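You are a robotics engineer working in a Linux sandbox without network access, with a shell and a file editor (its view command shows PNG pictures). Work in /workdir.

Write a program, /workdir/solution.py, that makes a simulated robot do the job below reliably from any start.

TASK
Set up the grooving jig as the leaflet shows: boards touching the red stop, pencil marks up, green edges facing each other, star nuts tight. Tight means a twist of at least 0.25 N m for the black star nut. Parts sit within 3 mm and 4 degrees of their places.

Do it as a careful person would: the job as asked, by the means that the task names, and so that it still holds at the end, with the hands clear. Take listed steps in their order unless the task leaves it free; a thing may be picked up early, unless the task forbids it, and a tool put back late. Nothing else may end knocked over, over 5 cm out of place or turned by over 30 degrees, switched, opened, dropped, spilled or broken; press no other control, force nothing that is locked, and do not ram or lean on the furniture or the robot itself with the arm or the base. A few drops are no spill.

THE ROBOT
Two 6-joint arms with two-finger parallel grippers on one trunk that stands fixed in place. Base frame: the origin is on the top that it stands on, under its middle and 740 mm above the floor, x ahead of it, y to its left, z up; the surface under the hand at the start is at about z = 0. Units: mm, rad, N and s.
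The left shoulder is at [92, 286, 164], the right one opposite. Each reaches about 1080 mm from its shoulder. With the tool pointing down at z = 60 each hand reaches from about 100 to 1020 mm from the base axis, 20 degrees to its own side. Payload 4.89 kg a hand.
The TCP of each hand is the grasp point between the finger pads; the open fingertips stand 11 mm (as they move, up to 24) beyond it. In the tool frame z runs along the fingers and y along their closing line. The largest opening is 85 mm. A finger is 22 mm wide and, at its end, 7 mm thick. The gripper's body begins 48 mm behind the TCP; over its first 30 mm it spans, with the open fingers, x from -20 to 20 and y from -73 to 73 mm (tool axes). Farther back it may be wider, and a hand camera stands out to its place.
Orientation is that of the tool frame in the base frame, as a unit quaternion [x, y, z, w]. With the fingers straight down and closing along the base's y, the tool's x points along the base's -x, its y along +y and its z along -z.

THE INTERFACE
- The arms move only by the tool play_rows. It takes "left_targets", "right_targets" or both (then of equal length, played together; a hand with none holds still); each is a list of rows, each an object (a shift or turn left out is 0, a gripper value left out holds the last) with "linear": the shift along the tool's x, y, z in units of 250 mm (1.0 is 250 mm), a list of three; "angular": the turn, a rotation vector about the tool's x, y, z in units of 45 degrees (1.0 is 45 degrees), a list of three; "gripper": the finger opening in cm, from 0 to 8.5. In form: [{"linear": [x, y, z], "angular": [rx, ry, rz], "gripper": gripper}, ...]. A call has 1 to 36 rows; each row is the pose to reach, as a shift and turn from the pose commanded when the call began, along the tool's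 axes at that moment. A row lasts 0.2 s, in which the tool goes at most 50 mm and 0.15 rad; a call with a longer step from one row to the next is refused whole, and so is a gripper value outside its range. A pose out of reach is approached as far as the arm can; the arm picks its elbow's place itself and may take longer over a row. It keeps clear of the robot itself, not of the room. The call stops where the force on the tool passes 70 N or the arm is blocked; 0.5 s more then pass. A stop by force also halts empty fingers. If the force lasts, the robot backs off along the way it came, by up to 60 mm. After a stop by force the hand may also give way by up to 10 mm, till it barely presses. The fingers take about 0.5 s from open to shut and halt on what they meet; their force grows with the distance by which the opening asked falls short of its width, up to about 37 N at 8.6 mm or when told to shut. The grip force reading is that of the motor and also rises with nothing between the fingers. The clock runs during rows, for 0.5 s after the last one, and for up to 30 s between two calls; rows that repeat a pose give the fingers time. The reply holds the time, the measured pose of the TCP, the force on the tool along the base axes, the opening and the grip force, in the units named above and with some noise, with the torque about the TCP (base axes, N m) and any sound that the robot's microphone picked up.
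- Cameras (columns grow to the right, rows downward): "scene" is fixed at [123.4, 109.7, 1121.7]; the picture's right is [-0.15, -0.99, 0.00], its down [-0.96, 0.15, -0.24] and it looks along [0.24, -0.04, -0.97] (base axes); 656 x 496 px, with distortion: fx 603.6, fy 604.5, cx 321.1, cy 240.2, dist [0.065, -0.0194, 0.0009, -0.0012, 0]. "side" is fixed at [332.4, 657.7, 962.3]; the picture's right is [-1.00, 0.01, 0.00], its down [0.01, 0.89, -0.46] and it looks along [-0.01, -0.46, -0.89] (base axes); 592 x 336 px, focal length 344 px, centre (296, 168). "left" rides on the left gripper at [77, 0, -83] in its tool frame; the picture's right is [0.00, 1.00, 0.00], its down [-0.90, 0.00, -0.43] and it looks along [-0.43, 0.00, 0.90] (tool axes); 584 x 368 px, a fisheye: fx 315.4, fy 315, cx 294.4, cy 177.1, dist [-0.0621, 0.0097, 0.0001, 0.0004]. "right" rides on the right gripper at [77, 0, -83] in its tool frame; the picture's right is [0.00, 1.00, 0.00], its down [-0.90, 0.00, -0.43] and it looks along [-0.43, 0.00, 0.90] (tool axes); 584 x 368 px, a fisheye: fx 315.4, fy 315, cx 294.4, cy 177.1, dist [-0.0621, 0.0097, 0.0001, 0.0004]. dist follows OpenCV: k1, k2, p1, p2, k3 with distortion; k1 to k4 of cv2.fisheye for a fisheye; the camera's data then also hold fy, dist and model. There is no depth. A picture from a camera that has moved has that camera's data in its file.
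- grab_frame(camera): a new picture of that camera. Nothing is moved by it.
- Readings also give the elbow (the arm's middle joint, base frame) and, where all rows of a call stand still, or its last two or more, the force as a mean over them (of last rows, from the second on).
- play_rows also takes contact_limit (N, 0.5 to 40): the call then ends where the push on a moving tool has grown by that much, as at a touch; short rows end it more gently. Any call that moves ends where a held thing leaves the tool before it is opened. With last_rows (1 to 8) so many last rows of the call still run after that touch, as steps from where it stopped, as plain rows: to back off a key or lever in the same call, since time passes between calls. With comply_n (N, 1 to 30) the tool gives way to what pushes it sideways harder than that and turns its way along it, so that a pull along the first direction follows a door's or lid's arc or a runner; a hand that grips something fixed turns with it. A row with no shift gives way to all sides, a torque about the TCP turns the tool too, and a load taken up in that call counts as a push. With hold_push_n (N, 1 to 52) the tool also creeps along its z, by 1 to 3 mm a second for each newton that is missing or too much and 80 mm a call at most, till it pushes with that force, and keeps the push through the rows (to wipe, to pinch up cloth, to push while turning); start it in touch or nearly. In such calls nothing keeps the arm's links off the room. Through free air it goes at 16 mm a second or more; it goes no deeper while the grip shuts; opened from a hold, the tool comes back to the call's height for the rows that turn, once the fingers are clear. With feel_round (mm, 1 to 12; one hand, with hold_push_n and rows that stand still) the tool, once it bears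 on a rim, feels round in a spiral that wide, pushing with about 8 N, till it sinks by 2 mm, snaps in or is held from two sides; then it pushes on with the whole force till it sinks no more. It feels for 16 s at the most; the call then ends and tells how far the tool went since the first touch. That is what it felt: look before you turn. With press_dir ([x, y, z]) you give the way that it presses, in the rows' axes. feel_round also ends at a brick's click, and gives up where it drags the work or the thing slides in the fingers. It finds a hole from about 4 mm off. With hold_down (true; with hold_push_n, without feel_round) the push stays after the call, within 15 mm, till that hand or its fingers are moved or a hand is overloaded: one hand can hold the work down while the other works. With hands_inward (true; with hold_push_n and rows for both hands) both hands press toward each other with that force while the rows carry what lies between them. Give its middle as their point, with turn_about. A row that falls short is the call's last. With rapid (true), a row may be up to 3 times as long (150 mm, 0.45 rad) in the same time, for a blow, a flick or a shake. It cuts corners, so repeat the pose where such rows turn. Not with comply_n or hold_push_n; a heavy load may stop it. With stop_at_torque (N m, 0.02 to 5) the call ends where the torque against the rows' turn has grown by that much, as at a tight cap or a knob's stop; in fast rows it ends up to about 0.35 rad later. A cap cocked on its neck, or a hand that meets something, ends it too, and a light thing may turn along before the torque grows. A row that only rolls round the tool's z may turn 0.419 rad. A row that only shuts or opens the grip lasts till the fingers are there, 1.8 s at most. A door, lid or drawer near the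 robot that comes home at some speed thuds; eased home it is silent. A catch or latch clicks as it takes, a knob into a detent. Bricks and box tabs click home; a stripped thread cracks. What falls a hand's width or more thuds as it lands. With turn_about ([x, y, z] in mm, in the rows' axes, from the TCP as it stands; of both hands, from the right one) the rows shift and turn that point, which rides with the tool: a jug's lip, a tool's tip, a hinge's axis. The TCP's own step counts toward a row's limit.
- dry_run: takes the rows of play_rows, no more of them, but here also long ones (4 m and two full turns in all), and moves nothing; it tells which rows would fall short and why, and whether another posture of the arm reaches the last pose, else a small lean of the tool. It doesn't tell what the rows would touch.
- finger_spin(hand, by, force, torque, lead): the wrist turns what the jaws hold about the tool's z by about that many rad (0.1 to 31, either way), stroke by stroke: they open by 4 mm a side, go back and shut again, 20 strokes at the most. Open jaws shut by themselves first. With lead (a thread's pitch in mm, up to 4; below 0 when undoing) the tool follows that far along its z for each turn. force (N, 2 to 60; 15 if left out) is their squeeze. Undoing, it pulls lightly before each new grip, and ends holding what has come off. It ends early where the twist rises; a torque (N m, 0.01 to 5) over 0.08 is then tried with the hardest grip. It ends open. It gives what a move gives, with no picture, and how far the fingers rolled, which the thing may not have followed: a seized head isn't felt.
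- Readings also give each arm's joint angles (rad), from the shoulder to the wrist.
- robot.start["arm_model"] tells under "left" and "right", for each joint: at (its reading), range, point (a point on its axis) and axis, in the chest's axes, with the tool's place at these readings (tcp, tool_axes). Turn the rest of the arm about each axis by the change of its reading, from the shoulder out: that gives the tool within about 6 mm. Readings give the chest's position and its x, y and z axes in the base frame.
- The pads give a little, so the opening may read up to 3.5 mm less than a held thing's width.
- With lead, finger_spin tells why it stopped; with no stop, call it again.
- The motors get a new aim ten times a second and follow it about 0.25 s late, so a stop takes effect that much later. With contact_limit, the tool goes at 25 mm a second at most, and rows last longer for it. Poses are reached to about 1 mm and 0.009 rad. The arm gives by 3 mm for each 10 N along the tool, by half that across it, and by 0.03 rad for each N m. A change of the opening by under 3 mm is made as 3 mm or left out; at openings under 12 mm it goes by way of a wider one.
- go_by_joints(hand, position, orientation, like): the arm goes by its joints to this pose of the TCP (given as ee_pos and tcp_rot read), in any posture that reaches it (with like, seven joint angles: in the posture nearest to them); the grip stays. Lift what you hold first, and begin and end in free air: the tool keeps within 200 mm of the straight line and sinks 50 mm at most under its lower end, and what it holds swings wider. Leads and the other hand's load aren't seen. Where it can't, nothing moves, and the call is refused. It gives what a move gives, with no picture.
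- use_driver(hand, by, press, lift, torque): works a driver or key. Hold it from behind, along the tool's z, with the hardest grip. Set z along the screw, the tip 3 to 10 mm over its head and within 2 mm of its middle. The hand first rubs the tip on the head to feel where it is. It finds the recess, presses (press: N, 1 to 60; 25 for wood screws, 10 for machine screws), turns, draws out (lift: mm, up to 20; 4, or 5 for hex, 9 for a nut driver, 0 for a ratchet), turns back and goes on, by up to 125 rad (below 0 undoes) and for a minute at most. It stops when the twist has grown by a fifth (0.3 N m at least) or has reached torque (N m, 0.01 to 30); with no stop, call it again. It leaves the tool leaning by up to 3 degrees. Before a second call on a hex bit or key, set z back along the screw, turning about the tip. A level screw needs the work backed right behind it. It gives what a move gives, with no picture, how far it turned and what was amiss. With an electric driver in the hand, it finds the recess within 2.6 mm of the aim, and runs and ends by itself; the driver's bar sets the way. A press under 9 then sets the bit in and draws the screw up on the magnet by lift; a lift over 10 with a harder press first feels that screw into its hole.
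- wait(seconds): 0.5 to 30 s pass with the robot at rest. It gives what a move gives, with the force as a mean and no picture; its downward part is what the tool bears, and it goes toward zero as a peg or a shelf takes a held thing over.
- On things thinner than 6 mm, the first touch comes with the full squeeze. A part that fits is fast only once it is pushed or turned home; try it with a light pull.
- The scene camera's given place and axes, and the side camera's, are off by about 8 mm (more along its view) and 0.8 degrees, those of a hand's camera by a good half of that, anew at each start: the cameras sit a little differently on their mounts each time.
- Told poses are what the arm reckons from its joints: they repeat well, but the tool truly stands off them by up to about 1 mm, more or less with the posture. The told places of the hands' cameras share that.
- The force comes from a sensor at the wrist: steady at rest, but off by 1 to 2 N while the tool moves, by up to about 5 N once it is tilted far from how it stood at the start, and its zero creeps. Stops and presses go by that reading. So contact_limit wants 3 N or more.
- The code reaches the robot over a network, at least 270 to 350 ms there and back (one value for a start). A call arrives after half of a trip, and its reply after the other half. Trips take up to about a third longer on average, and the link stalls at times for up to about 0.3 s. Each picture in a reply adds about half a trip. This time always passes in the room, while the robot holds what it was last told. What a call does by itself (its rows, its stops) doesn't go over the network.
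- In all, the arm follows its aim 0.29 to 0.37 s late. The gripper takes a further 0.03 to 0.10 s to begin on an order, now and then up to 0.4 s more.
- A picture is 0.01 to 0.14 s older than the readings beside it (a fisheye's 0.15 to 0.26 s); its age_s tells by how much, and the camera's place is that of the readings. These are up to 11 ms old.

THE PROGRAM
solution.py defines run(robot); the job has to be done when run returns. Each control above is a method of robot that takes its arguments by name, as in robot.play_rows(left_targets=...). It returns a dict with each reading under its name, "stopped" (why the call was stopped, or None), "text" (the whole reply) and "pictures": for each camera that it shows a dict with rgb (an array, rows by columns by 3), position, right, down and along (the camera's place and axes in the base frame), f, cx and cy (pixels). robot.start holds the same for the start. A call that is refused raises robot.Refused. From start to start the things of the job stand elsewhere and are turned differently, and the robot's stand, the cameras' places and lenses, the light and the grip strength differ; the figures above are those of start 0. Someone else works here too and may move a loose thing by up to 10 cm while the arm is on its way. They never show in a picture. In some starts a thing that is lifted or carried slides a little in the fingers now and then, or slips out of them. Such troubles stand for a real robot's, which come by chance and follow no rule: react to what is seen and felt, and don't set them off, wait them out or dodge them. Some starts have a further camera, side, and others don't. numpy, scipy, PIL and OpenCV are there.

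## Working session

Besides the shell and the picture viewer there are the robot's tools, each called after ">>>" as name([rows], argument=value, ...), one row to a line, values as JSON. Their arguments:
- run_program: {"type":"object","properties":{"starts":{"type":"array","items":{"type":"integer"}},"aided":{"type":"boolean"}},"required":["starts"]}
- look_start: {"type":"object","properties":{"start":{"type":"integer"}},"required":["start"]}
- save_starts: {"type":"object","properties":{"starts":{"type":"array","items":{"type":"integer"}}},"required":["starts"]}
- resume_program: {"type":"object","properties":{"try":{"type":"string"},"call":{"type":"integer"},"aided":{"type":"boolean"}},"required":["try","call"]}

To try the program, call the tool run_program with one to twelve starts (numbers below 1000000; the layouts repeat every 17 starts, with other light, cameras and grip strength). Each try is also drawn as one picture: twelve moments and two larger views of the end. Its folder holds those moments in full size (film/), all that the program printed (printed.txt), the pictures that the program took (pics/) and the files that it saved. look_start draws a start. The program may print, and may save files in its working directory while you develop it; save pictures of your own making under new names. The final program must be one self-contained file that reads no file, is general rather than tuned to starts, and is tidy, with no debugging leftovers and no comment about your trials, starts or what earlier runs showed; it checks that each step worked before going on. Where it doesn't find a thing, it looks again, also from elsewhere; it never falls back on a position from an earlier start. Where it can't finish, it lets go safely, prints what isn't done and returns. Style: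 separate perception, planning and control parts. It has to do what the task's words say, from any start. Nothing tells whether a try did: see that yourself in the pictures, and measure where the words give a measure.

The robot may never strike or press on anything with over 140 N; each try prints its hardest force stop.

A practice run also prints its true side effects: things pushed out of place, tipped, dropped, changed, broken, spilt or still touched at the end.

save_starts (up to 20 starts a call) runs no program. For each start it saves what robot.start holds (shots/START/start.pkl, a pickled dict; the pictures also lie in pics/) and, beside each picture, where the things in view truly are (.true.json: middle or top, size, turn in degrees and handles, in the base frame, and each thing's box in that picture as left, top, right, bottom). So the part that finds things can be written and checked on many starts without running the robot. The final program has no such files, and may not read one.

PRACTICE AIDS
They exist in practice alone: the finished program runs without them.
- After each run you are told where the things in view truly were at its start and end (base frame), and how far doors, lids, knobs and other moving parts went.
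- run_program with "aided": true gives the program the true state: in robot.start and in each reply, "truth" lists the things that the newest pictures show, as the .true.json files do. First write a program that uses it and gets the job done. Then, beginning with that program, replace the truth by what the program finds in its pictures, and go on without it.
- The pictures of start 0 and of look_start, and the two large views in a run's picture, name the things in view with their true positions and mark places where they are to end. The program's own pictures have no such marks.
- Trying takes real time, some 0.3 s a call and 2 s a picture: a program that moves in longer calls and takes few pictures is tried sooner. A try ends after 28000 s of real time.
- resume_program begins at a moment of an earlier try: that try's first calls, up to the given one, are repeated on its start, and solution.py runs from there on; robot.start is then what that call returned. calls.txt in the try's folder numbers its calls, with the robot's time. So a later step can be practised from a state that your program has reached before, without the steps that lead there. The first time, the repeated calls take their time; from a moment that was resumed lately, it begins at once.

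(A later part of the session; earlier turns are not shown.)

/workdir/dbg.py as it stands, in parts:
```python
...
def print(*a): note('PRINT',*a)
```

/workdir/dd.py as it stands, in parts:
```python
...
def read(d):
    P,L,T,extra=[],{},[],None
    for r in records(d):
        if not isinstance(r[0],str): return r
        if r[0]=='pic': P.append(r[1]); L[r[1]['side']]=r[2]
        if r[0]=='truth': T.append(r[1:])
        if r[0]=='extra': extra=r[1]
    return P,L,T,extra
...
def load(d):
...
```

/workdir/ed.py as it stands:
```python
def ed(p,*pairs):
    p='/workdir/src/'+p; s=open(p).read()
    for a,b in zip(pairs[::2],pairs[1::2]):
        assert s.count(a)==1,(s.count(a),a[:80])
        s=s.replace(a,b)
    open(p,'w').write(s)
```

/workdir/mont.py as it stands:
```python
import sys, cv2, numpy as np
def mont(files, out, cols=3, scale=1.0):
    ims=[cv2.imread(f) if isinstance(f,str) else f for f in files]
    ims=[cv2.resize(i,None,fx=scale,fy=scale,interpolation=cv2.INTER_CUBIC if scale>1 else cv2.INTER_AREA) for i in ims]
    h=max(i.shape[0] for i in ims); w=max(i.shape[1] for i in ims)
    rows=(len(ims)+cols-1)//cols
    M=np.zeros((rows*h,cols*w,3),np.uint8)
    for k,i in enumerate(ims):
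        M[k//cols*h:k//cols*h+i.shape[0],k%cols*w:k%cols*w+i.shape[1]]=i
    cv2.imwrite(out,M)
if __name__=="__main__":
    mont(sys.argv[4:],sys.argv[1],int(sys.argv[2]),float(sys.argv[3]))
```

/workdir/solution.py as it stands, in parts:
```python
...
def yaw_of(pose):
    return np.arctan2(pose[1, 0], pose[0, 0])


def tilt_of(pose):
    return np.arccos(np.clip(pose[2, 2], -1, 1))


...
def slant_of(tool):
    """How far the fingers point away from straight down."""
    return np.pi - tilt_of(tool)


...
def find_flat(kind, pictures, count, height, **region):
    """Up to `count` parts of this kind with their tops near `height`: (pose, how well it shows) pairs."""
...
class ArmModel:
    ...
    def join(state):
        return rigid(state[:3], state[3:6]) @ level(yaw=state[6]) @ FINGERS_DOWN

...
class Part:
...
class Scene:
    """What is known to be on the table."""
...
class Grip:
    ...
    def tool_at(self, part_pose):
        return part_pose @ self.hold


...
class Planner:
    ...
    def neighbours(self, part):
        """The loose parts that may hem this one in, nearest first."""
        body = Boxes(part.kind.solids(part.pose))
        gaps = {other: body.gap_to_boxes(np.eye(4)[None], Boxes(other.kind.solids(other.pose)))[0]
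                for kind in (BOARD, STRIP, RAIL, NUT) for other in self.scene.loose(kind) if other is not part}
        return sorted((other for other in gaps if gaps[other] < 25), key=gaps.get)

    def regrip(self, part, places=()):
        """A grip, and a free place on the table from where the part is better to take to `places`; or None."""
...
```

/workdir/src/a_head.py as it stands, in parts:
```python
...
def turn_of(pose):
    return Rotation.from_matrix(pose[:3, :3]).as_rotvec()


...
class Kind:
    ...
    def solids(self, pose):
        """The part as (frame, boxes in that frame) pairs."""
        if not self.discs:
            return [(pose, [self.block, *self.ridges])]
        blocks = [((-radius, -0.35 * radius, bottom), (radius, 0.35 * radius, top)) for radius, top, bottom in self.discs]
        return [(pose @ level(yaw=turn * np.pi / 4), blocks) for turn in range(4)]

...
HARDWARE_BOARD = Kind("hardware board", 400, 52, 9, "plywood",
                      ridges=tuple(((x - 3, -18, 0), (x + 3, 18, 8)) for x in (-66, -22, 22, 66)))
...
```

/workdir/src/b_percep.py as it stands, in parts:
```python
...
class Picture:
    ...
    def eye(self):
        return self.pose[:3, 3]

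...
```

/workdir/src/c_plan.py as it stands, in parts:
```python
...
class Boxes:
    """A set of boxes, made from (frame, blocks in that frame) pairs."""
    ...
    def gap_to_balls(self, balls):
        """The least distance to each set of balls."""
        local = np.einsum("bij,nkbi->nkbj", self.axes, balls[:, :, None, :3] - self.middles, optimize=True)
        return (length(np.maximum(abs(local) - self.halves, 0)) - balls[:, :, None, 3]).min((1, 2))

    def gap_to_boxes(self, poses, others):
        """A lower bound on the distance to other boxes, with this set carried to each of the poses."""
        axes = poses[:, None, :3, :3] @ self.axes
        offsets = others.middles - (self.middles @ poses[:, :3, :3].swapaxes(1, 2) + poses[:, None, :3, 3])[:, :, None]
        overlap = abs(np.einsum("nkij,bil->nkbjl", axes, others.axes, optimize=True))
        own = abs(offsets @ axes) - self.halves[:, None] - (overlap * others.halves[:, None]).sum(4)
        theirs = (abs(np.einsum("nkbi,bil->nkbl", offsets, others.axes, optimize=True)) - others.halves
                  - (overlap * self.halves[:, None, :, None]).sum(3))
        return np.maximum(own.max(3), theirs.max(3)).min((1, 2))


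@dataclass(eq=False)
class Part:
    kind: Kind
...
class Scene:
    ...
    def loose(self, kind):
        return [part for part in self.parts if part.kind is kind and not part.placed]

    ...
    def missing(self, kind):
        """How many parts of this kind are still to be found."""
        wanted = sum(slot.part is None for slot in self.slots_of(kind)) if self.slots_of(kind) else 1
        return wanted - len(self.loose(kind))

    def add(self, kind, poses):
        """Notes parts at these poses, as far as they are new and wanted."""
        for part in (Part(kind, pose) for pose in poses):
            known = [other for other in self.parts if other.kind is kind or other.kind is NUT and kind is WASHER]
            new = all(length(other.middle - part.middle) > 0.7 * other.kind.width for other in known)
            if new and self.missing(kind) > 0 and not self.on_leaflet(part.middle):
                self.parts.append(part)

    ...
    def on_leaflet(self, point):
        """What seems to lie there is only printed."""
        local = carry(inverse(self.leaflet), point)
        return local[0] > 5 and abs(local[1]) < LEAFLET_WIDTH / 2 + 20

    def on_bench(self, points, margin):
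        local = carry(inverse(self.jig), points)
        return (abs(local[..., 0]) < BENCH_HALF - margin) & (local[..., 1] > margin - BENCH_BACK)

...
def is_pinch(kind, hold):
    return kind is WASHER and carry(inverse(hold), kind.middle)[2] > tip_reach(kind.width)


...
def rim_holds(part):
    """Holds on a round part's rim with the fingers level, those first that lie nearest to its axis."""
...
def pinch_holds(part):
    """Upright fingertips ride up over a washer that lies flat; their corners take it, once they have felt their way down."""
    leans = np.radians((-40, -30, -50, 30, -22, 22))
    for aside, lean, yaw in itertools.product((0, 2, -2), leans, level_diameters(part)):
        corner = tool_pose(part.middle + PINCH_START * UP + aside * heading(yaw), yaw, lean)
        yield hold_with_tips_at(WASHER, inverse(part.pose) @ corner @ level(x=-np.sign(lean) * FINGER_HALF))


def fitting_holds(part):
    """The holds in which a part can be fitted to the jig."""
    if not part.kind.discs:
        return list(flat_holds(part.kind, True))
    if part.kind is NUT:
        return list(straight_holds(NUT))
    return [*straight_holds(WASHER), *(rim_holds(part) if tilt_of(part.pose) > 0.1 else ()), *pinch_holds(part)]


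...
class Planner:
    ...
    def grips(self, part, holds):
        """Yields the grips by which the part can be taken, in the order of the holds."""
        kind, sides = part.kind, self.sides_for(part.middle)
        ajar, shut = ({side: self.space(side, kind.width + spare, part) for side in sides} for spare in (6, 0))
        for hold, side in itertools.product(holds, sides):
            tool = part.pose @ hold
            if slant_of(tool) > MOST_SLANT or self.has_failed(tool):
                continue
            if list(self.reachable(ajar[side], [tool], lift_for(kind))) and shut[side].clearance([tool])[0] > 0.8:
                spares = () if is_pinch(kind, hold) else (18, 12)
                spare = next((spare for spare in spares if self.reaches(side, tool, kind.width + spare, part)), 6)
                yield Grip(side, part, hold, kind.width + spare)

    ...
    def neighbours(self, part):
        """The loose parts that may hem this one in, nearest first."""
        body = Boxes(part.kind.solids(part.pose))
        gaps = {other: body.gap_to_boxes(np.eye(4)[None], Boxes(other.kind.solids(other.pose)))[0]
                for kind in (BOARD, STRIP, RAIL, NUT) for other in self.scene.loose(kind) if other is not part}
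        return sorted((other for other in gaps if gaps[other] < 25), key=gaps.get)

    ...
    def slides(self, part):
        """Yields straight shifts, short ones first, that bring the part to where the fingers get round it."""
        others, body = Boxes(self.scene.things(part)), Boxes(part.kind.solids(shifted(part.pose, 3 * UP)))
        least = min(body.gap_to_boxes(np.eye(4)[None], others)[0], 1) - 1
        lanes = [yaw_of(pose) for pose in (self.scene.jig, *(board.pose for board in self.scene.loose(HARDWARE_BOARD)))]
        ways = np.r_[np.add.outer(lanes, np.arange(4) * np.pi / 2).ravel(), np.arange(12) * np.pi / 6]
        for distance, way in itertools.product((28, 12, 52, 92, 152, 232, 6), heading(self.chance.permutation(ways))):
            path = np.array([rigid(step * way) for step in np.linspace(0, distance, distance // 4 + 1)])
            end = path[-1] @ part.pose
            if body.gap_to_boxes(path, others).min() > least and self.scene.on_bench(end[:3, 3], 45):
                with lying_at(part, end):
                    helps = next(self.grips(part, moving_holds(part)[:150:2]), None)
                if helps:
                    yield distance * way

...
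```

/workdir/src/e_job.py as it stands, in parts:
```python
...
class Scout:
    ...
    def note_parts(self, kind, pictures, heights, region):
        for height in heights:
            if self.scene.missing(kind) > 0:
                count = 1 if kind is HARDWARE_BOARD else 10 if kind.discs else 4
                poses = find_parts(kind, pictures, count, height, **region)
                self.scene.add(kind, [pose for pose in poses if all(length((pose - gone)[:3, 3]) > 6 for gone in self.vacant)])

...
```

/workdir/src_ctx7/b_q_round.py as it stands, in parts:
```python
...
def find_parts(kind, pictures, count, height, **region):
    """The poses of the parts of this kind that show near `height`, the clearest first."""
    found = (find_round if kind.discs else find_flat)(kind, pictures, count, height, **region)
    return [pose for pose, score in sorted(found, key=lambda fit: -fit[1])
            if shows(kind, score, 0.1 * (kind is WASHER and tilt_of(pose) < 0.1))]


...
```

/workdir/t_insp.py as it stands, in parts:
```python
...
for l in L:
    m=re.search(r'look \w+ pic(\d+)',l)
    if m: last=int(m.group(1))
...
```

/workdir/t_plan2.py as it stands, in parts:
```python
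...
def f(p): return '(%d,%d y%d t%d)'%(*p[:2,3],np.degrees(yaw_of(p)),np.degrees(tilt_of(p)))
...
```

```bash
cd /workdir && cat src/b_q_round.py
```

```text
# ---------------------------------------------------------------------------- nuts and washers

def edge_field(rgb, clear):
    """Each edge's direction as a doubled angle, about 1 long on an edge of any contrast."""
    logs = np.log(np.maximum(rgb, 0) + 20)
    logs = cv2.GaussianBlur(logs + 0.7 * (logs - logs.mean(2, keepdims=True)), (0, 0), 0.7)
    across, down = (cv2.Sobel(logs, cv2.CV_32F, dx, 1 - dx) / 8 for dx in (1, 0))
    field = np.stack([(across ** 2 - down ** 2).mean(2), (2 * across * down).mean(2)], -1)
    power = length(field)
    floor = 4 * np.median(power[clear > 0.5]) + 2e-5 if (clear > 0.5).any() else 1.0
    return field * (clear / (cv2.dilate(power, disc(2)) + floor))[..., None]


def hardware_likeness(rgb, clear):
    """Per pixel, from -1 to 1: how much it looks like black plastic, like brass, and like steel."""
    hue = hue_of(rgb)
    grey = np.exp(-0.5 * (length(hue) / 14) ** 2)
    brass = np.clip((hue[..., 1] - 50) / 20, 0, 1) * (hue[..., 0] < 55)
    dark = np.clip((1.25 - rgb.mean(2) / table_brightness(rgb, clear > 0.5)) / 0.5, 0, 1)
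    return ((2 * np.stack([grey * dark, brass, grey], -1) - 1) * clear[..., None]).astype(np.float32)


class Window:
    """A straightened cut-out of a picture round a point, in which many poses can be tried at once."""

    def __init__(self, picture, centre, half):
        self.eye, self.depth = picture.eye, length(centre - picture.eye)
        self.axes = rigid(turn=turn_between(UP, unit(centre - self.eye)))[:3, :3]
        self.cell = self.depth / picture.lens.focal[0]
        self.middle = int(half / self.cell)
        steps = np.arange(-self.middle, self.middle + 1) * self.cell
        pixels = picture.project(centre + np.stack(np.meshgrid(steps, steps), -1) @ self.axes[:, :2].T)
        rgb, clear = sample(picture.rgb, pixels), sample(picture.clear_to(self.depth + 10), pixels)
        self.edges, self.materials = edge_field(rgb, clear), hardware_likeness(rgb, clear)
        self.blurred = {}

    def pixels(self, poses, points):
        """Where points, given in a thing's frame, show at each of its poses."""
        local = points @ (self.axes.T @ poses[:, :3, :3]).swapaxes(1, 2) + ((poses[:, :3, 3] - self.eye) @ self.axes)[:, None]
        return self.middle + local[..., :2] * (self.depth / self.cell / local[..., 2:])

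    def on_edges(self, poses, points, along, blur):
        """How well each of these edge points lies on an edge that runs its way, within `blur` mm."""
        if blur not in self.blurred:
            width = max(blur / self.cell, 0.3)
            self.blurred[blur] = cv2.GaussianBlur(self.edges, (0, 0), width) * np.float32(np.hypot(1, width))
        pixels = self.pixels(poses, points)
        run = self.pixels(poses, points + along) - pixels
        field, (dx, dy) = sample(self.blurred[blur], pixels), np.moveaxis(run, -1, 0)
        return (field[..., 0] * (dy ** 2 - dx ** 2) - 2 * field[..., 1] * dx * dy) / (length(run) / self.cell + 1e-6)


class Drum:
    """An upright prism in a thing's frame, round or with six lobes."""

    def __init__(self, radius, top, bottom, count, lobe=0.0):
        self.radius, self.top, self.bottom = radius, top, bottom
        angles = np.arange(count) * 2 * np.pi / count
        self.ring = heading(angles) * (radius + lobe * np.cos(6 * angles))[:, None]
        self.along = (np.roll(self.ring, -1, 0) - np.roll(self.ring, 1, 0)) / 2
        self.outward = unit(np.cross(self.along, UP))

    def hides(self, eyes, points):
        hidden = np.zeros((len(eyes), points.shape[-2]), bool)
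        for height in (self.top, (self.top + self.bottom) / 2, self.bottom):
            part = (height - points[..., 2]) / (eyes[:, None, 2] - points[..., 2] + 1e-6)
            crossing = points[..., :2] + part[..., None] * (eyes[:, None, :2] - points[..., :2])
            hidden |= (part > 1e-3) & ((crossing ** 2).sum(-1) < self.radius ** 2)
        return hidden

    def edges(self, eyes):
        """Points, their steps along the edge, and their weights for each eye; inner edges count less than the outline."""
        faces_eye = eyes @ self.outward.T > (self.ring * self.outward).sum(1)
        for height, end_shows in ((self.top, eyes[:, 2] > self.top), (self.bottom, eyes[:, 2] < self.bottom)):
            yield self.ring + height * UP, self.along, np.array([0, 1, 0.5])[faces_eye + 1 * end_shows[:, None]]
        sideways = np.cross(UP, eyes) @ self.ring.T
        heights = np.linspace(self.top, self.bottom, 9)[1::2, None] * UP
        sides = np.concatenate([self.ring[pick(sideways, 1)][:, None] + heights for pick in (np.argmin, np.argmax)], 1)
        yield sides, (self.top - self.bottom) / 4 * UP, 1.0


STAR, HUB, WASHER_RIM = Drum(18.0, -0.3, -12.5, 48, 1.8), Drum(9.5, -12.8, -24.4, 20), Drum(12.0, 0, -2, 32)
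WASHER_HOLE = Drum(4.3, 0, -2, 12)
STAR_SPOTS = np.r_[heading(np.arange(12) * np.pi / 6) * 15 - 6.5 * UP, [(0, 0, -2), (0, 0, -11)]]
HUB_SPOTS = np.concatenate([heading(np.arange(6) * np.pi / 3) * 7 - depth * UP for depth in (17, 22.5)])
WASHER_SPOTS = heading(np.arange(12) * np.pi / 6) * 9


def eyes_in(window, poses):
    return ((window.eye - poses[:, :3, 3])[:, None] @ poses[:, :3, :3])[:, 0]


def nut_score(window, poses, blur):
    """About 1 where a nut at this pose explains the picture, about 0 where there is none."""
    eyes, outline = eyes_in(window, poses), 0.0
    for drum, other in ((STAR, HUB), (HUB, STAR)):
        for points, along, weights in drum.edges(eyes):
            outline = outline + (weights * ~other.hides(eyes, points) * window.on_edges(poses, points, along, blur)).sum(1)
    plastic = sample(window.materials, window.pixels(poses, STAR_SPOTS))[..., 0]
    plastic = np.where(HUB.hides(eyes, STAR_SPOTS), 0.5, plastic).mean(1)
    brass = (sample(window.materials, window.pixels(poses, HUB_SPOTS))[..., 1] * ~STAR.hides(eyes, HUB_SPOTS)).mean(1)
    return outline / 130 + 0.3 * plastic + 0.3 * brass


def washer_score(window, poses, blur):
    """The same for a washer. Seen nearly edge on it would match any straight edge, so that counts for little."""
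    eyes = eyes_in(window, poses)
    outline = window.on_edges(poses, WASHER_HOLE.ring, WASHER_HOLE.along, blur).sum(1)
    for points, along, weights in WASHER_RIM.edges(eyes):
        outline = outline + (weights * window.on_edges(poses, points, along, blur)).sum(1)
    steel = sample(window.materials, window.pixels(poses, WASHER_SPOTS))[..., 2].mean(1)
    return outline / 100 * np.clip(unit(eyes)[:, 2] / 0.6, 0, 1) + 0.3 * steel


def jitter(chance, poses, shift, turn, pivot):
    """The poses, each shifted along the base's axes and turned about its own axes through `pivot`, at random."""
    moved = poses.copy()
    moved[:, :3, :3] = poses[:, :3, :3] @ Rotation.from_rotvec(chance.normal(0, turn, (len(poses), 3))).as_matrix()
    moved[:, :3, 3] += (poses[:, :3, :3] - moved[:, :3, :3]) @ pivot + chance.normal(0, shift, (len(poses), 3))
    return moved


CLIMB_STAGES = [(100, 2.0, 2.0, 0.16), (40, 1.2, 1.2, 0.1), (12, 0.7, 0.7, 0.06), (4, 0.4, 0.35, 0.03), (1, 0.2, 0.15, 0.012)]


def climb(kind, pictures, seeds, doubt):
    """Lets the best seed poses climb the kind's score, less their `doubt`, by random steps that get finer.

    Returns the best pose and its score."""
    windows = [Window(picture, (seeds[:, :3] @ np.r_[kind.middle, 1]).mean(0), 48) for picture in pictures]
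    measure = nut_score if kind is NUT else washer_score

    def score(poses, blur):
        return np.mean([measure(window, poses, blur) for window in windows], 0) - doubt(poses)

    chance, poses = np.random.default_rng(0), seeds
    for kept, blur, shift, turn in CLIMB_STAGES:
        poses = poses[np.argsort(-score(poses, blur))[:kept]]
        count = max(400 // len(poses), 8)
        for _ in range(3):
            tries = jitter(chance, np.repeat(poses, count, 0), shift, turn, kind.middle).reshape(len(poses), count, 4, 4)
            tries[:, 0] = poses
            scores = score(tries.reshape(-1, 4, 4), blur).reshape(len(poses), count)
            poses = tries[np.arange(len(poses)), scores.argmax(1)]
    return poses[0], scores.max()


def fit_round(kind, pictures, near):
    """The pose of the nut or washer that lies within some 10 mm of `near`, in any position, and how well it shows."""
    chance = np.random.default_rng(0)
    tilts = np.r_[abs(chance.normal(0, 12, 1200)), chance.uniform(20, 60, 1600), chance.uniform(60, 180, 1200)]
    tilts = np.radians(tilts if kind is NUT else tilts[:1500])
    ways, spins = chance.uniform(0, 2 * np.pi, (2, len(tilts)))
    seeds = np.tile(np.eye(4), (len(tilts), 1, 1))
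    seeds[:, :3, :3] = Rotation.from_euler("ZYZ", np.c_[ways, tilts, spins]).as_matrix()
    seeds[:, :3, 3] = near + chance.normal(0, 4.5, (len(seeds), 3)) - seeds[:, :3, :3] @ kind.middle
    return climb(kind, pictures, seeds, lambda poses: 3 * np.minimum(1 - abs(poses[:, 2, 2]), 0.01))


def refit_round(kind, pictures, guess, axes, spreads):
    """The same near a known pose; `spreads` tell how far it may shift along and lean toward the given axes."""
    chance, count = np.random.default_rng(0), 1500
    middle, spreads = carry(guess, kind.middle), np.array(spreads, float)
    seeds = np.tile(guess, (count, 1, 1))
    leans = np.cross(guess[:3, 2], chance.normal(0, spreads[3:], (count, 3)) @ axes.T)
    spins = chance.uniform(0, np.pi / 3, (count, 1)) * guess[:3, 2]
    seeds[:, :3, :3] = (Rotation.from_rotvec(leans) * Rotation.from_rotvec(spins)).as_matrix() @ guess[:3, :3]
    seeds[:, :3, 3] = middle + chance.normal(0, spreads[:3], (count, 3)) @ axes.T - seeds[:, :3, :3] @ kind.middle

    def doubt(poses):
        off = np.c_[(poses[:, :3] @ np.r_[kind.middle, 1] - middle) @ axes, (poses[:, :3, 2] - guess[:3, 2]) @ axes]
        return 0.03 * (np.sqrt(1 + (2 * off / spreads) ** 2) - 1).sum(1)

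    pose, score = climb(kind, pictures, seeds, doubt)
    return leant(shifted(guess, pose[:3, 3] - guess[:3, 3]), pose[:3, 2]), score


def ring_scores(mosaic, inner, outer, material):
    """At each cell: how well a round thing of this material, its rim between the two radii, shows there."""
    reach = np.arange(-int(outer / mosaic.cell) - 1, int(outer / mosaic.cell) + 2) * mosaic.cell
    down, across = np.meshgrid(reach, reach, indexing="ij")
    radius, angle = np.hypot(down, across), np.arctan2(down, across)
    band = np.clip(np.minimum(radius - inner, outer - radius) / mosaic.cell + 0.5, 0, 1) * mosaic.cell / (np.pi * (inner + outer))
    face = (radius < inner) & (radius > 5)

    def measure(rgb, seen):
        field = edge_field(rgb, cv2.erode(seen.astype(np.float32), disc(3)))
        rim = sum(cv2.filter2D(field[..., k], -1, band * wave(2 * angle)) for k, wave in enumerate((np.cos, np.sin)))
        return rim + 0.4 * cv2.filter2D(hardware_likeness(rgb, seen)[..., material], -1, face / face.sum())

    return mosaic.blend(measure)


def find_round(kind, pictures, count, height, **region):
    """Up to `count` nuts or washers near `height`: (pose, how well it shows) pairs."""
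    mosaic = Mosaic(pictures, height, cell=2 if kind is NUT else 1.5, **region)
    scores = ring_scores(mosaic, 14, 23, 0) if kind is NUT else ring_scores(mosaic, 10, 14, 2)
    found = []
    for cell in mosaic.peaks(scores, 0.2, lambda cell: length(mosaic.points - mosaic.points[cell]) < 0.8 * kind.width, count):
        spot = mosaic.points[cell]
        rim = spot + heading(np.arange(5.0)) * kind.width / 2
        views = [picture for picture in pictures if picture.sees(rim).sum() > 3 and unit(picture.eye - spot)[2] > 0.55]
        if views:
            found.append(fit_round(kind, sorted(views, key=lambda picture: length(picture.eye - spot))[:3], spot))
    return found


# ---------------------------------------------------------------------------- any part

LEAST_SCORES = {WASHER: 0.68, NUT: 0.68}
LEAST_SHARE = 0.6


def shows(kind, score, lenience=0.0):
    return score > LEAST_SCORES.get(kind, LEAST_SHARE) - lenience


def find_parts(kind, pictures, count, height, **region):
    """The poses of the parts of this kind that show near `height`, the clearest first."""
    found = (find_round if kind.discs else find_flat)(kind, pictures, count, height, **region)
    return [pose for pose, score in sorted(found, key=lambda fit: -fit[1])
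            if shows(kind, score, 0.1 * (kind is WASHER and tilt_of(pose) < 0.1))]


def measure_lying(kind, pictures, guess):
    """The pose of a part near `guess`, from close views of it, or None if it isn't there."""
    pose, score = fit_round(kind, pictures, carry(guess, kind.middle)) if kind.discs else fit_lying(kind, pictures, guess)
    if kind.discs and tilt_of(pose) < (0.06 if kind is NUT else 0.1):
        pose = leant(pose, UP)
    return right_way_round(kind, pictures, pose) if shows(kind, score) else None


def measure_again(kind, picture, guess):
    """The pose of a part that was measured a moment ago, or None if it isn't there any more."""
    if kind.discs:
        pose, score = refit_round(kind, [picture], guess, np.eye(3), (2, 2, 0.5, 0.01, 0.01, 0.01))
    else:
        pose, score = fit_flat(kind, [picture], guess, (3, 3, 1e-3, 1e-5, 1e-5, 0.02), (8, 4, 2.5, 2.5))
    return pose if shows(kind, score, 0.12) else None


def measure_held(kind, picture, guess):
    """The pose of the part between the fingers, or None if it doesn't show."""
    if kind.discs:
        pose, score = refit_round(kind, [picture], guess, picture.tool[:3, :3], (2.5, 0.4, 1.5, 0.15, 0.02, 0.15))
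    else:
        pose, score = fit_held_flat(kind, picture, guess)
    return pose if shows(kind, score, 0.15) else None


def measure_placed(kind, picture, guess, covers):
    """The pose of a flat part in the jig, under the parts in `covers`, or None if it doesn't show."""
    for flush in (True, False) if kind is STRIP else (False,):
        pose, share = fit_flat(kind, [picture], guess, (3, 3, 1, 0.003, 0.01, 0.01), (5, 2.5, 2.5), covers, flush)
        if share > 0.7:
            return pose
    starts = [guess @ level(x=slide) for slide in (range(-112, 113, 16) if kind is BOARD else (0,))]
    spreads = (8, 6, 1, 0.003, 0.01, 0.04) if kind is BOARD else (8, 6, 6, 0.02, 0.05, 0.04)
    fits = [fit_flat(kind, [picture], start, spreads, (16, 8, 4, 2.5), covers) for start in starts]
    pose, share = max(fits + [(pose, share + 0.1)], key=lambda fit: fit[1])
    return pose if shows(kind, share, 0.15) else None


def measure_on_stud(kind, pictures, place):
    """The pose of the washer or nut at this place or somewhat above, or None if it doesn't show."""
    pose, score = refit_round(kind, pictures, shifted(place, 2 * UP), np.eye(3), (2, 2, 8, 0.1, 0.1, 0.1))
    return pose if shows(kind, score, 0.1) else None
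```

```bash
cd /workdir && n=$(grep -n "> take.*washer" runs/024_start99/log.txt | grep "t14" | head -1 | cut -d: -f1); sed -n "$n,+32p" runs/024_start99/log.txt | cut -c1-230; grep PRINT runs/024_start99/log.txt
```

```text
> take Grip(left washer<443.69 198.58 20.47 y134.87 t0.00> hold<-3.40 5.90 26.73 y-60.00 t140.00> o30)
  #43 t126.6  l 32r  <442.60 192.30 121.60 y75.41 t139.89> F [-1.  -0.4  0.1] T [ 0.07 -0.14 -0.04] gap 29.9 0.1 
  #44 look left pic18 <442.60 192.30 121.60 y75.41 t139.89>
  = refit_round washer, (pic18), <443.69 198.58 20.47 y134.87 t0.00>, ndarray, (2, 2, 0.50, 0.01, 0.01, 0.01) -> (<443.63 198.58 20.51 y134.87 t0.08>, 1.11) 0.1s
  = measure_again washer, pic18, <443.69 198.58 20.47 y134.87 t0.00> -> <443.63 198.58 20.51 y134.87 t0.08> 0.1s
  #45 t128.9  l 4r  <441.60 192.00 75.40 y74.67 t139.96> F [-1.  -0.3  0.6] T [ 0.02 -0.12 -0.03] gap 29.9 0.1 
  #46 look left pic19 <441.60 192.00 75.40 y74.67 t139.96>
  = refit_round washer, (pic19), <443.63 198.58 20.51 y134.87 t0.08>, ndarray, (2, 2, 0.50, 0.01, 0.01, 0.01) -> (<443.73 198.70 20.40 y134.87 t0.07>, 1.13) 0.1s
  = measure_again washer, pic19, <443.63 198.58 20.51 y134.87 t0.08> -> <443.73 198.70 20.40 y134.87 t0.07> 0.1s
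  #47 t134.4  l 19r {'contact_limit': 4.0} <441.80 192.00 42.20 y74.44 t140.05> F [-1.1 -0.1  1.6] T [-0.02 -0.1  -0.04] gap 29.9 0.3 STOP stopped in row 19 (left hand): the force on the tool changed by as much as was asked; the c
  #48 t135.8  l 2r  <441.90 192.00 42.10 y74.52 t139.87> F [-1.3  0.2  3.4] T [ 0.05 -0.07 -0.05] gap 30.4 0.4 
  #49 t137.6  l 2r  <441.70 191.60 42.70 y74.48 t139.96> F [-2.9 -1.8  6.8] T [ 0.05 -0.17 -0.07] gap 22.3 17.9 
  #50 t139.6  l 5r  <441.80 192.10 114.80 y74.58 t140.19> F [-0.7 -0.7 -0.3] T [ 0.12 -0.11 -0.02] gap 22.3 18.4 
  #51 look left pic20 <441.80 192.10 114.80 y74.58 t140.19>
  = refit_round washer, (pic20), <443.62 199.16 92.47 y135.27 t0.48>, ndarray, (2.50, 0.40, 1.50, 0.15, 0.02, 0.15) -> (<443.73 199.36 92.39 y135.39 t5.66>, 0.92) 0.1s
< take left
> set_down left, <540.00 416.00 6.50 y60.33 t0.00>
  #52 t148.4  l 36r  <515.20 376.70 101.10 y-56.24 t140.21> F [ 0.7  1.6 -0.9] T [-0.08 -0.02 -0.07] gap 14.5 0.1 
  #53 t149.2  l 9r  <515.00 377.90 101.00 y-55.24 t139.86> F [ 0.3  1.2 -0.5] T [-0.06 -0.05 -0.06] gap 17.2 0.1 STOP stopped in row 1 (left hand): the held thing left the tool; the commanded pose is now the measured one
! Setback in set_down stopped in row 1 (left hand): the held thing left the tool; the commanded pose is now the measured one
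Traceback (most recent call last):
  File "solution.py", line 2451, in run
    w.set_down(hand,pl.resting_place(grip)); part.pose[2,3]=2
    ~~~~~~~~~~^^^^^^^^^^^^^^^^^^^^^^^^^^^^^
  File "solution.py", line 2403, in w
    try: r=f(*a,**k)
           ~^^^^^^^^
  File "solution.py", line 1985, in set_down
    height = self.carry_over(hand, place, 40)
  File "solution.py", line 1974, in carry_over
    self.travel(hand, shifted(hand.grip.tool_at(place), height * UP))
    ~~~~~~~~~~~^^^^^^^^^^^^^^^^^^^^^^^^^^^^^^^^^^^^^^^^^^^^^^^^^^^^^^
  File "solution.py", line 1802, in travel
```

```bash
cd /workdir && cat t_plan2.py; cp solution.py /tmp/sol_keep.py; python3 - <<'E'
from ed import ed
ed('c_plan.py',"*(rim_holds(part) if tilt_of(part.pose) > 0.1 else ()), *pinch_holds(part)]","*rim_holds(part), *pinch_holds(part)]")
E
./build.sh; timeout 500 python3 t_plan2.py "[2,9,10,11,13,14]"
```

```text
import sys
from t_plan import *
st=pickle.load(open('shots/0/start.pkl','rb'))
NF=pickle.load(open('nutfits.pkl','rb'))
def f(p): return '(%d,%d y%d t%d)'%(*p[:2,3],np.degrees(yaw_of(p)),np.degrees(tilt_of(p)))
for s in eval(sys.argv[1]):
    sc=scene_of(s); T=[t for t in truth(s) if t['centre'][1]<680]
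    for p in sc.parts:
        t=min(T,key=lambda t:length(np.array(t['centre'][:2])-p.pose[:2,3])+50*(p.kind is HARDWARE_BOARD))
        if p.kind is NUT and t['tilt']:
            R=level(yaw=np.radians(t['yaw']))@rigid(turn=(0,np.radians(t['tilt']),0)); p.pose=shifted(R,t['centre']-carry(R,(0,0,-12.5)))
            p.pose=shifted(p.pose,max(0,-NUT.underside(p.pose))*UP)
    for p in sc.parts:
        if p.kind is HARDWARE_BOARD: p.pose[2,3]=9
        if p.kind is WASHER: p.pose[2,3]=19
        if p.kind is NUT:
            for s_,t,pose,_ in NF:
                if s_%17==s and length(carry(pose,(0,0,-12.5))-carry(p.pose,(0,0,-12.5)))<8 and t['tilt']: p.pose=pose
    pl=Planner(sc,{k:ArmModel(st['arm_model'][k],st['chest position']) for k in('left','right')}); out=[]; t0=time.time()
    for slot in sc.slots:
        k=slot.kind
        rel=shifted(slot.pose,{BOARD:(-8.5,9.5*np.sign(slot.pose[1,3]),0),STRIP:(0,0,11.5),WASHER:(0,0,5)}.get(k,(0,0,0)))
        places=[sc.jig@rel@level(yaw=t) for t in slot.turns]; o=''
        if not sc.loose(k): out.append('none'); continue
        for n in range(5):
            p=pl.handiest(sc.loose(k),places); plan=pl.transfer(p,places)
            if plan:
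                sl=np.degrees(slant_of(plan[0].tool_at(p.pose)))
                o+=plan[0].side[0]+('/%d'%sl if sl>1 else '')+('' if plan[0].opening-k.width>15 else '.%d'%(plan[0].opening-k.width)); pl.working=plan[0].side
                g=plan[0]; hr=pl.headroom(g,p.pose)
                sp=pl.space(g.side,k.width,p,k.solids(inverse(g.hold))); a=shifted(g.tool_at(p.pose),hr*UP); b=shifted(g.tool_at(plan[1]),max(58,lift_for(k)-k.underside(rel))*UP); t1=time.time(); w=sp.route(a,b)
                if hr<lift_for(k)-1 or not w or len(w)>1: o+='{h%d c%d %s %.0fs}'%(hr,sp.clearance([a])[0],w and len(w),time.time()-t1)
                break
            plan=pl.regrip(p,places)
            if not plan: o+='FAIL'+f(p.pose)+str(p.pose[:3,2]); pickle.dump((sc,p),open('/tmp/fail_%d_%d.pkl'%(s,p.pose[1,3]),'wb')); break
            g=plan[0]; o+='[%s%s s%d>%s s%d]'%(g.side[0],f(p.pose),np.degrees(slant_of(g.tool_at(p.pose))),f(plan[1]),np.degrees(slant_of(g.tool_at(plan[1])))); p.pose=plan[1]
        sc.occupy(slot,p); p.pose=sc.jig@(level(*rel[:2,3],16) if k is BOARD else slot.pose)
        if slot is sc.slots[1]:
            for _ in range(1):
              for sl_,start,travel,gap in pl.squaring_pushes(.8):
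                ok=pl.fingertips_at(sc.jig@start,gap,True)
                if ok and slant_of(ok[1])>.01: o+='push%d'%np.degrees(slant_of(ok[1]))
                if not ok: o+='NOPUSH'
                sc.note_push(sl_,start)
        out.append(o)
    print(s,'%.0fs'%(time.time()-t0),' '.join(out),flush=True)
2 11s l l r l{h93 c2 2 1s} r r r/40.6 r r r l l r/15 r
9 18s l{h60 c17 2 1s} l{h40 c12 1 0s}push11 l{h93 c31 2 2s} [r(158,-237 y-10 t0) s14>(508,-448 y-90 t0) s14]r{h93 c69 2 0s} r [r(250,-351 y-175 t0) s14>(348,-416 y135 t0) s14]r r/40.6 r r r l l r [r(440,-140 y-79 t48) s12>(380,-320 y14 t0) s36]r
10 7s l l r l r [r(278,-447 y1 t0) s14>(348,-448 y-90 t0) s14]r r.6 r r r r l l [r(191,-370 y-153 t0) s34>(348,-384 y90 t0) s34]r
11 11s l l{h30 c12 1 0s} l [l(198,596 y-4 t0) s14>(284,608 y0 t0) s14]l r r l/40.6 l l.6 l l l l l
13 12s l{h100 c12 2 1s} l l l{h93 c79 2 0s} r [r(209,-311 y-177 t0) s29>(220,-192 y-180 t0) s29]r l/40.6 l l l l l r r
14 13s l{h30 c0 1 0s} l{h100 c23 3 1s} l l r [r(99,-266 y117 t0) s29>(220,-160 y0 t0) s29]r l/40.6 l l l l l r r
```

```bash
cd /workdir && python3 - <<'E'
from ed import ed
ed('c_plan.py',"*rim_holds(part), *pinch_holds(part)]","*(rim_holds(part) if tilt_of(part.pose) > 0.1 else ()), *pinch_holds(part)]",
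"""            if new and self.missing(kind) > 0 and not self.on_leaflet(part.middle):
""","""            if new and self.missing(kind) > 0 and not self.on_leaflet(part.middle) and not self.sunk_in_jig(part):
""",
"""    def on_bench(self, points, margin):
""","""    def sunk_in_jig(self, part):
        \"\"\"What seems to lie there is the jig itself.\"\"\"
        return Boxes(part.kind.solids(part.pose)).gap_to(Boxes([(self.jig, self.JIG_BLOCKS[:1])])) < -7

    def on_ridge(self, part):
        ball = np.r_[part.middle, 4][None, None]
        return any(Boxes([(tray.pose, tray.kind.ridges)]).gap_to_balls(ball)[0] < 0 for tray in self.loose(HARDWARE_BOARD))

    def on_bench(self, points, margin):
""",
"""        return np.maximum(own.max(3), theirs.max(3)).min((1, 2))
""","""        return np.maximum(own.max(3), theirs.max(3)).min((1, 2))

    def gap_to(self, others):
        return self.gap_to_boxes(np.eye(4)[None], others)[0]
""",
"body.gap_to_boxes(np.eye(4)[None], Boxes(other.kind.solids(other.pose)))[0]","body.gap_to(Boxes(other.kind.solids(other.pose)))",
"min(body.gap_to_boxes(np.eye(4)[None], others)[0], 1) - 1","min(body.gap_to(others), 1) - 1",
"""        for hold, side in itertools.product(holds, sides):
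""","""        if self.scene.on_ridge(part):
            holds = [hold for hold in holds if not is_pinch(kind, hold)]
        for hold, side in itertools.product(holds, sides):
""")
ed('e_job.py',"""                count = 1 if kind is HARDWARE_BOARD else 10 if kind.discs else 4
                poses = find_parts(kind, pictures, count, height, **region)
""","""                poses = find_parts(kind, pictures, 10 if kind.discs else 4, height, **region)
""")
E
./build.sh; timeout 500 python3 t_plan2.py "[2,9,10,11,13,14]"; grep -n "def find_flat" -A32 src/b_percep.py; cat dd.py
```

```text
2 3s l l r l{h93 c2 2 1s} r r r r r FAIL(495,46 y-90 t0)[0. 0. 1.] l l r/15 r
9 11s l{h60 c17 2 1s} l{h40 c12 1 0s}push11 l{h93 c31 2 2s} [r(158,-237 y-10 t0) s14>(508,-448 y-90 t0) s14]r{h93 c69 2 0s} r [r(250,-351 y-175 t0) s14>(348,-416 y135 t0) s14]r l l r FAIL(395,46 y-90 t0)[0. 0. 1.] l l r [r(440,-140 y-79 t48) s12>(380,-320 y14 t0) s36]r
10 7s l l r l r [r(278,-447 y1 t0) s14>(348,-448 y-90 t0) s14]r r r r FAIL(507,-22 y-86 t0)[0. 0. 1.] r l l [r(191,-370 y-153 t0) s34>(348,-384 y90 t0) s34]r
11 4s l l{h30 c12 1 0s} l [l(198,596 y-4 t0) s14>(284,608 y0 t0) s14]l r r l l FAIL(503,24 y-92 t0)[ 0. -0.  1.] FAIL(508,156 y-92 t0)[ 0. -0.  1.] l l l l
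13 4s l{h100 c12 2 0s} l l l{h93 c79 2 0s} r [r(209,-311 y-177 t0) s29>(220,-192 y-180 t0) s29]r r r r FAIL(509,107 y-89 t0)[0. 0. 1.] l l r r
14 6s l{h30 c0 1 0s} l{h100 c23 3 1s} l l r [r(99,-266 y117 t0) s29>(220,-160 y0 t0) s29]r l l l FAIL(444,199 y-90 t0)[0. 0. 1.] l l r r
509:def find_flat(kind, pictures, count, height, **region):
510-    """Up to `count` parts of this kind with their tops near `height`: (pose, how well it shows) pairs."""
511-    half = (kind.length / 2, kind.width / 2 - (GREEN_BAND / 2 if kind is RAIL else 0))
512-    found = []
513-    for pose in Mosaic(pictures, height, **region).find(slab_patches(kind.material, *half), half, np.pi, 0.35, count):
514-        views = [picture for picture in pictures if picture.sees(carry(pose, [(x, 0, 0) for x in (-60, 0, 60)])).any()]
515-        if kind is RAIL:
516-            ways = [pose @ level(yaw=turn) @ level(y=-GREEN_BAND / 2) for turn in (0, np.pi)]
517-            fits = [fit for fit in (fit_lying(kind, views, way) for way in ways) if mark_contrast(kind, views, fit[0]) > 0.2]
518-        else:
519-            fits = [fit_lying(kind, views, pose)] if views else []
520-        found += [(right_way_round(kind, views, pose), share) for pose, share in sorted(fits, key=lambda fit: -fit[1])[:1]]
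521-    return found
522-
523-
524-def fit_held_flat(kind, picture, guess):
525-    """Fits a flat part between the fingers, where it may have slid or swung."""
526-    def fit(start):
527-        return fit_flat(kind, [picture], start, (6, 1.5, 2.5, 0.01, 0.06, 0.012), (12, 6, 3, 2.5))
528-
529-    best = fit(guess)
530-    if best[1] < 0.7:
531-        pads = picture.tool @ rigid((0, 0, tip_reach(kind.width) - 5))
532-        for swing, slide in itertools.product(np.radians(np.arange(-35, 36, 7)), (0, -14, 14, -30, 30)):
533-            pose, share = fit(pads @ rigid(turn=(0, swing, 0)) @ inverse(pads) @ guess @ level(x=slide))
534-            best = max(best, (pose, share - 0.05), key=lambda fit: fit[1])
535-    return best
536-
537-
538-def cover_of(picture, parts, margin=3):
539-    """True at the pixels that these parts hide."""
540-    masks = [picture.covered_by(part.pose, [part.kind.block], margin) for part in parts]
541-    return np.any(masks, 0) if masks else np.zeros(picture.raw.shape[:2], bool)
import pickle,numpy as np,cv2,solution as S,glob
from mont import mont
np.set_printoptions(precision=2,suppress=True,linewidth=200)
L_=S.CAMERA_LEAN; CM=np.array([[0,-np.cos(L_),-np.sin(L_),76.8],[1,0,0,0],[0,-np.sin(L_),np.cos(L_),-83.6],[0,0,0,1]])
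def records(d):
    d=d if '/' in d else glob.glob('/workdir/runs/'+d)[0]
    with open(d+'/dump.pkl','rb') as f:
        while 1:
            try: yield pickle.load(f)
            except Exception: return
def read(d):
    P,L,T,extra=[],{},[],None
    for r in records(d):
        if not isinstance(r[0],str): return r
        if r[0]=='pic': P.append(r[1]); L[r[1]['side']]=r[2]
        if r[0]=='truth': T.append(r[1:])
        if r[0]=='extra': extra=r[1]
    return P,L,T,extra
class Lazy:
    def __init__(s,f,n): s.f,s.n,s.c=f,n,{}
    def __len__(s): return s.n
    def __getitem__(s,k):
        if isinstance(k,slice): return [s[i] for i in range(s.n)[k]]
        k=range(s.n)[k]
        if k not in s.c: s.c[k]=s.f(k)
        return s.c[k]
def raw(p): return p['raw'] if p['raw'].ndim==3 else cv2.imdecode(p['raw'],1)
def load(d):
    d=d if '/' in d else glob.glob('/workdir/runs/'+d)[0]
    P,L,T,extra=read(d); lens={}
    for k,l in L.items():
        q=S.Lens(dict(f=l['focal'][0],fy=l['focal'][1],cx=l['centre'][0],cy=l['centre'][1],dist=l['terms'],rgb=raw(P[0])))
        q.correction=l['correction']; q.table_tint=l['tint']; q.calibrated=True; lens[k]=q
    def mk(n):
        p=P[n]; t=p['told']; q=S.Picture(dict(right=t[:3,0],down=t[:3,1],along=t[:3,2],position=t[:3,3],rgb=raw(p)),lens[p['side']],p['tool'],p['gap'],p['balls']); q.n=n; q.side=p['side']; return q
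    return Lazy(mk,len(P)),T,extra
def bgr(p): return np.ascontiguousarray(p.raw[:,:,::-1].astype(np.uint8))
def crop(p,pt,r=60,s=3,pts=None,g=1.0):
    c=p.project(np.array(pt,float)); M=np.array([[s,0,(r-c[0])*s],[0,s,(r-c[1])*s]])
    im=cv2.warpAffine((255*(bgr(p)/255.)**g).astype(np.uint8),M,(2*r*s,2*r*s),flags=cv2.INTER_CUBIC)
    if pts is not None:
        for u in p.project(pts): cv2.circle(im,tuple(np.round(M@np.r_[u,1]).astype(int).tolist()),1,(0,0,255),-1)
    return im
```

```bash
cd /workdir && python3 - <<'E'
s=open('t_plan2.py').read()
s=s.replace("""            if not plan: o+='FAIL'""","""            if not plan:
                for q in pl.neighbours(p):
                    plan=pl.regrip(q)
                    if plan: o+='[N %s s%d>%s]'%(f(q.pose),np.degrees(slant_of(plan[0].tool_at(q.pose))),f(plan[1])); q.pose=plan[1]; break
                if plan: continue
            if not plan: o+='FAIL'""")
open('t_plan2.py','w').write(s)
E
timeout 500 python3 t_plan2.py "[2,9,10,11,13,14]"; python3 - <<'E'
from dd import *
from solution import *
import solution as S
pics,T,ex=load('024_start96')
sc=Scene(); sc.jig,sc.leaflet=ex['jig'],ex['leaflet']
P=[pics[k] for k in range(16)]
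r=find_flat(HARDWARE_BOARD,P,4,9,centre=(340,sc.jig[1,3]),half=(400,650))
for p,s in r: print(p[:3,3],np.degrees(yaw_of(p)),s,sc.sunk_in_jig(Part(HARDWARE_BOARD,p)))
E
```

```text
2 4s l l r l{h93 c2 2 1s} r r r r r [N (495,94 y-90 t0) s0>(476,288 y0 t0)]r r r/15 l l
9 11s l{h60 c17 2 1s} l{h40 c12 1 0s}push11 l{h93 c31 2 2s} [r(158,-237 y-10 t0) s14>(508,-448 y-90 t0) s14]r{h93 c69 2 0s} r [r(250,-351 y-175 t0) s14>(348,-416 y135 t0) s14]r l l r [N (395,94 y-90 t0) s0>(380,288 y0 t0)]r l l r [r(440,-140 y-79 t48) s12>(380,-320 y14 t0) s36]r
10 7s l l r l r [r(278,-447 y1 t0) s14>(348,-448 y-90 t0) s14]r r r r [N (504,26 y-86 t0) s0>(508,256 y45 t0)]r r l l [r(191,-370 y-153 t0) s34>(348,-384 y90 t0) s34]r
11 5s l l{h30 c12 1 0s} l [l(198,596 y-4 t0) s14>(284,608 y0 t0) s14]l r r l l [N (501,-23 y-92 t0) s0>(380,-192 y0 t0)]l [N (510,204 y-92 t0) s0>(508,384 y0 t0)]l l l r l
13 5s l{h100 c12 2 1s} l l l{h93 c79 2 1s} r [r(209,-311 y-177 t0) s29>(220,-192 y-180 t0) s29]r r r r [N (509,155 y-89 t0) s0>(540,352 y45 t0)]l l l r r
14 6s l{h30 c0 1 0s} l{h100 c23 3 1s} l l r [r(99,-266 y117 t0) s29>(220,-160 y0 t0) s29]r l l l [N (444,247 y-90 t0) s0>(444,448 y0 t0)]l l l r r
[249.74  99.04  18.2 ] -90.0285661430394 0.3547980966857722 True
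[408.83  99.6   17.96] -89.81040011266693 0.27906936735157595 True
[505.24  90.3    9.  ] 87.84519938553176 0.5908910694816136 False
[363.12  83.25   9.  ] 75.35082629271442 0.1955717338506182 True
```

```bash
cd /workdir && cat > t_hb.py <<'E'
from dd import *
from solution import *
import glob,sys,re
for d in sorted(glob.glob('runs/019*')+glob.glob('runs/020*')+glob.glob('runs/021*')+glob.glob('runs/024*')):
    try: pics,T,ex=load(d)
    except Exception as e: print(d,e); continue
    L=open(d+'/log.txt').read(); n=len(re.findall(r'look \w+ pic',L[:L.index('STOCK')]))
    sc=Scene(); sc.jig,sc.leaflet=ex['jig'],ex['leaflet']
    r=find_flat(HARDWARE_BOARD,[pics[k] for k in range(n)],4,9,centre=(340,sc.jig[1,3]),half=(400,650))
    t=[x for _,tt in T[:30] for x in tt if 'hardware' in x['name'] and x['centre'][1]<640][:1]
    print(d[5:],t and t[0]['centre'],' | '.join('%d,%d,%d %.2f%s'%(*p[:3,3],s,'J' if sc.sunk_in_jig(Part(HARDWARE_BOARD,p)) else 'L' if sc.on_leaflet(p[:3,3]) else '') for p,s in r),flush=True)
E
timeout 560 python3 t_hb.py
```

```text
019_start100 [445.0, -70.0, 9.0] 445,-69,9 0.95 | 201,-79,18 0.49J | 358,-49,19 0.44J | 246,-71,61 0.27J
019_start84 [496.0, -30.0, 9.0] 495,-30,9 0.92 | 250,0,18 0.47J | 408,0,17 0.52J | 294,-25,36 0.25J
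019_start85 [495.0, 80.0, 9.0] 494,78,8 0.86 | 409,97,16 0.55J | 250,98,15 0.55J | 369,90,55 0.24J
019_start86 [508.0, -125.0, 9.0] 507,-125,9 0.95 | 250,-129,18 0.48J | 408,-98,19 0.52J | 363,-123,10 0.24J
019_start91 [495.0, -120.0, 9.0] 493,-120,8 0.90 | 250,-129,18 0.48J | 408,-99,18 0.42J | 293,-122,53 0.28J
019_start93 [434.0, -83.0, 9.0] 434,-82,9 0.91 | 358,-80,18 0.42J | 200,-50,17 0.55J | 314,-70,56 0.24J
019_start94 [395.0, -20.0, 9.0] 394,-20,8 0.90 | 150,0,18 0.45J | 308,-29,18 0.43J | 195,-22,61 0.31J
020_start100 [445.0, -70.0, 9.0] 445,-69,9 0.95 | 201,-79,18 0.48J | 359,-79,18 0.43J | 246,-71,60 0.27J
020_start87 [495.0, -20.0, 9.0] 494,-19,9 0.85 | 250,0,17 0.48J | 408,0,18 0.45J | 295,-18,61 0.25J
020_start88 [505.0, 70.0, 9.0] 504,70,8 0.88 | 250,100,18 0.49J | 408,100,18 0.52J | 370,93,46 0.25J
020_start92 [523.0, -133.0, 9.0] 522,-133,8 0.91 | 251,-130,18 0.51J | 409,-130,17 0.43J | 297,-125,43 0.31J
020_start95 [511.0, -88.0, 9.0] 510,-87,8 0.92 | 250,0,18 0.51J | 408,0,17 0.56J | 296,-21,58 0.28J
020_start97 [492.0, 92.0, 9.0] 491,91,9 0.90 | 251,100,18 0.51J | 409,100,18 0.47J | 296,79,59 0.30J
020_start98 [510.0, 41.0, 9.0] 508,41,8 0.89 | 250,100,17 0.47J | 408,99,18 0.43J | 372,95,37 0.23J
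021_start102 [495.0, 80.0, 9.0] 494,79,8 0.87 | 409,99,16 0.56J | 250,99,17 0.47J | 285,95,41 0.26J
021_start110 [434.0, -83.0, 9.0] 434,-82,9 0.92 | 358,-49,19 0.46J | 200,-50,17 0.54J | 320,-59,44 0.23J
021_start111 [395.0, -20.0, 9.0] 395,-19,8 0.91 | 151,0,17 0.48J | 309,0,17 0.46J | 195,-22,58 0.30J
021_start89 [525.0, -150.0, 9.0] 524,-148,8 0.96 | 409,-129,18 0.43J | 250,-130,17 0.49J | 369,-109,49 0.27J
021_start90 [495.0, -120.0, 9.0] 494,-118,9 0.96 | 250,-99,18 0.47J | 408,-101,15 0.47J | 286,-105,26 0.24J
021_start96 [506.0, 90.0, 9.0] 250,99,17 0.49J | 408,99,18 0.43J | 505,89,8 0.83 | 369,91,51 0.24J
021_start99 [444.0, 133.0, 9.0] 443,131,8 0.96 | 200,149,17 0.49J | 358,148,17 0.47J | 318,142,45 0.26J
024_start102 [495.0, 80.0, 9.0] 494,79,9 0.87 | 409,99,16 0.56J | 250,99,17 0.47J | 285,95,44 0.26J
024_start84 [496.0, -30.0, 9.0] 495,-31,9 0.79 | 250,-30,18 0.45J | 409,-1,18 0.46J | 295,-27,37 0.24J
024_start89 [525.0, -150.0, 9.0] 527,-148,9 0.62 | 410,-128,13 0.28J | 250,-102,15 0.36J | 366,-115,9 0.23J
024_start96 [506.0, 90.0, 9.0] 249,99,18 0.35J | 408,99,17 0.28J | 505,90,8 0.59 | 363,83,8 0.20J
024_start99 [444.0, 133.0, 9.0] 443,134,8 0.76 | 200,150,18 0.43J | 358,150,19 0.37J | 318,143,46 0.26J
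```

```bash
cd /workdir && for r in 021_start96 024_start96 021_start89 024_start89 019_start84 024_start84; do echo $r; grep -E "= (calibrate|find_jig)" runs/$r/log.txt | sed 's/.*->//' | cut -c1-150; python3 - <<E
from dd import *
P,L,T,ex=read('runs/$r')
for k,l in L.items(): print(k,l['correction'][:3,3],np.degrees(S.turn_of(l['correction'])),l['tint'])
print(ex['jig'][:3,3])
E
done
```

```text
021_start96
 <332.00 72.00 18.00 y88.00 t0.00> 1.1s
 (<329.68 80.03 18.27 y90.10 t0.00>, 0.78) 0.5s
 (<330.08 79.69 18.04 y89.92 t0.00>, 0.76) 0.5s
024_start96
 <331.82 74.90 18.00 y88.00 t0.00> 1.1s
 (<329.67 79.93 18.18 y90.14 t0.00>, 0.91) 0.4s
 (<329.97 79.62 18.47 y89.85 t0.00>, 0.90) 0.5s
021_start89
 <332.00 -116.00 18.00 y92.00 t0.00> 1.1s
 (<330.08 -120.00 17.91 y90.16 t0.00>, 0.79) 0.5s
 (<329.79 -120.50 17.93 y90.08 t0.00>, 0.77) 0.5s
024_start89
 <332.18 -117.10 18.00 y92.00 t0.00> 0.9s
 (<330.01 -119.97 18.02 y90.34 t0.00>, 0.89) 0.4s
 (<329.75 -120.72 17.95 y89.97 t0.00>, 0.89) 0.4s
019_start84
 <328.00 -20.00 18.00 y88.00 t0.00> 1.0s
 (<329.89 -20.35 18.21 y89.93 t0.00>, 0.78) 0.4s
 (<329.82 -20.28 18.24 y89.96 t0.00>, 0.82) 0.4s
024_start84
 <327.82 -21.10 18.00 y88.00 t0.00> 1.0s
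 (<329.93 -20.41 18.41 y89.87 t0.00>, 0.87) 0.5s
 (<329.79 -20.29 18.17 y89.79 t0.00>, 0.92) 0.5sTraceback (most recent call last):
  File "<stdin>", line 3, in <module>
IndexError: too many indices for array: array is 1-dimensional, but 2 were indexed
Traceback (most recent call last):
  File "<stdin>", line 3, in <module>
IndexError: too many indices for array: array is 1-dimensional, but 2 were indexed
Traceback (most recent call last):
  File "<stdin>", line 3, in <module>
IndexError: too many indices for array: array is 1-dimensional, but 2 were indexed
Traceback (most recent call last):
  File "<stdin>", line 3, in <module>
IndexError: too many indices for array: array is 1-dimensional, but 2 were indexed
Traceback (most recent call last):
  File "<stdin>", line 3, in <module>
IndexError: too many indices for array: array is 1-dimensional, but 2 were indexed
Traceback (most recent call last):
  File "<stdin>", line 3, in <module>
IndexError: too many indices for array: array is 1-dimensional, but 2 were indexed
```

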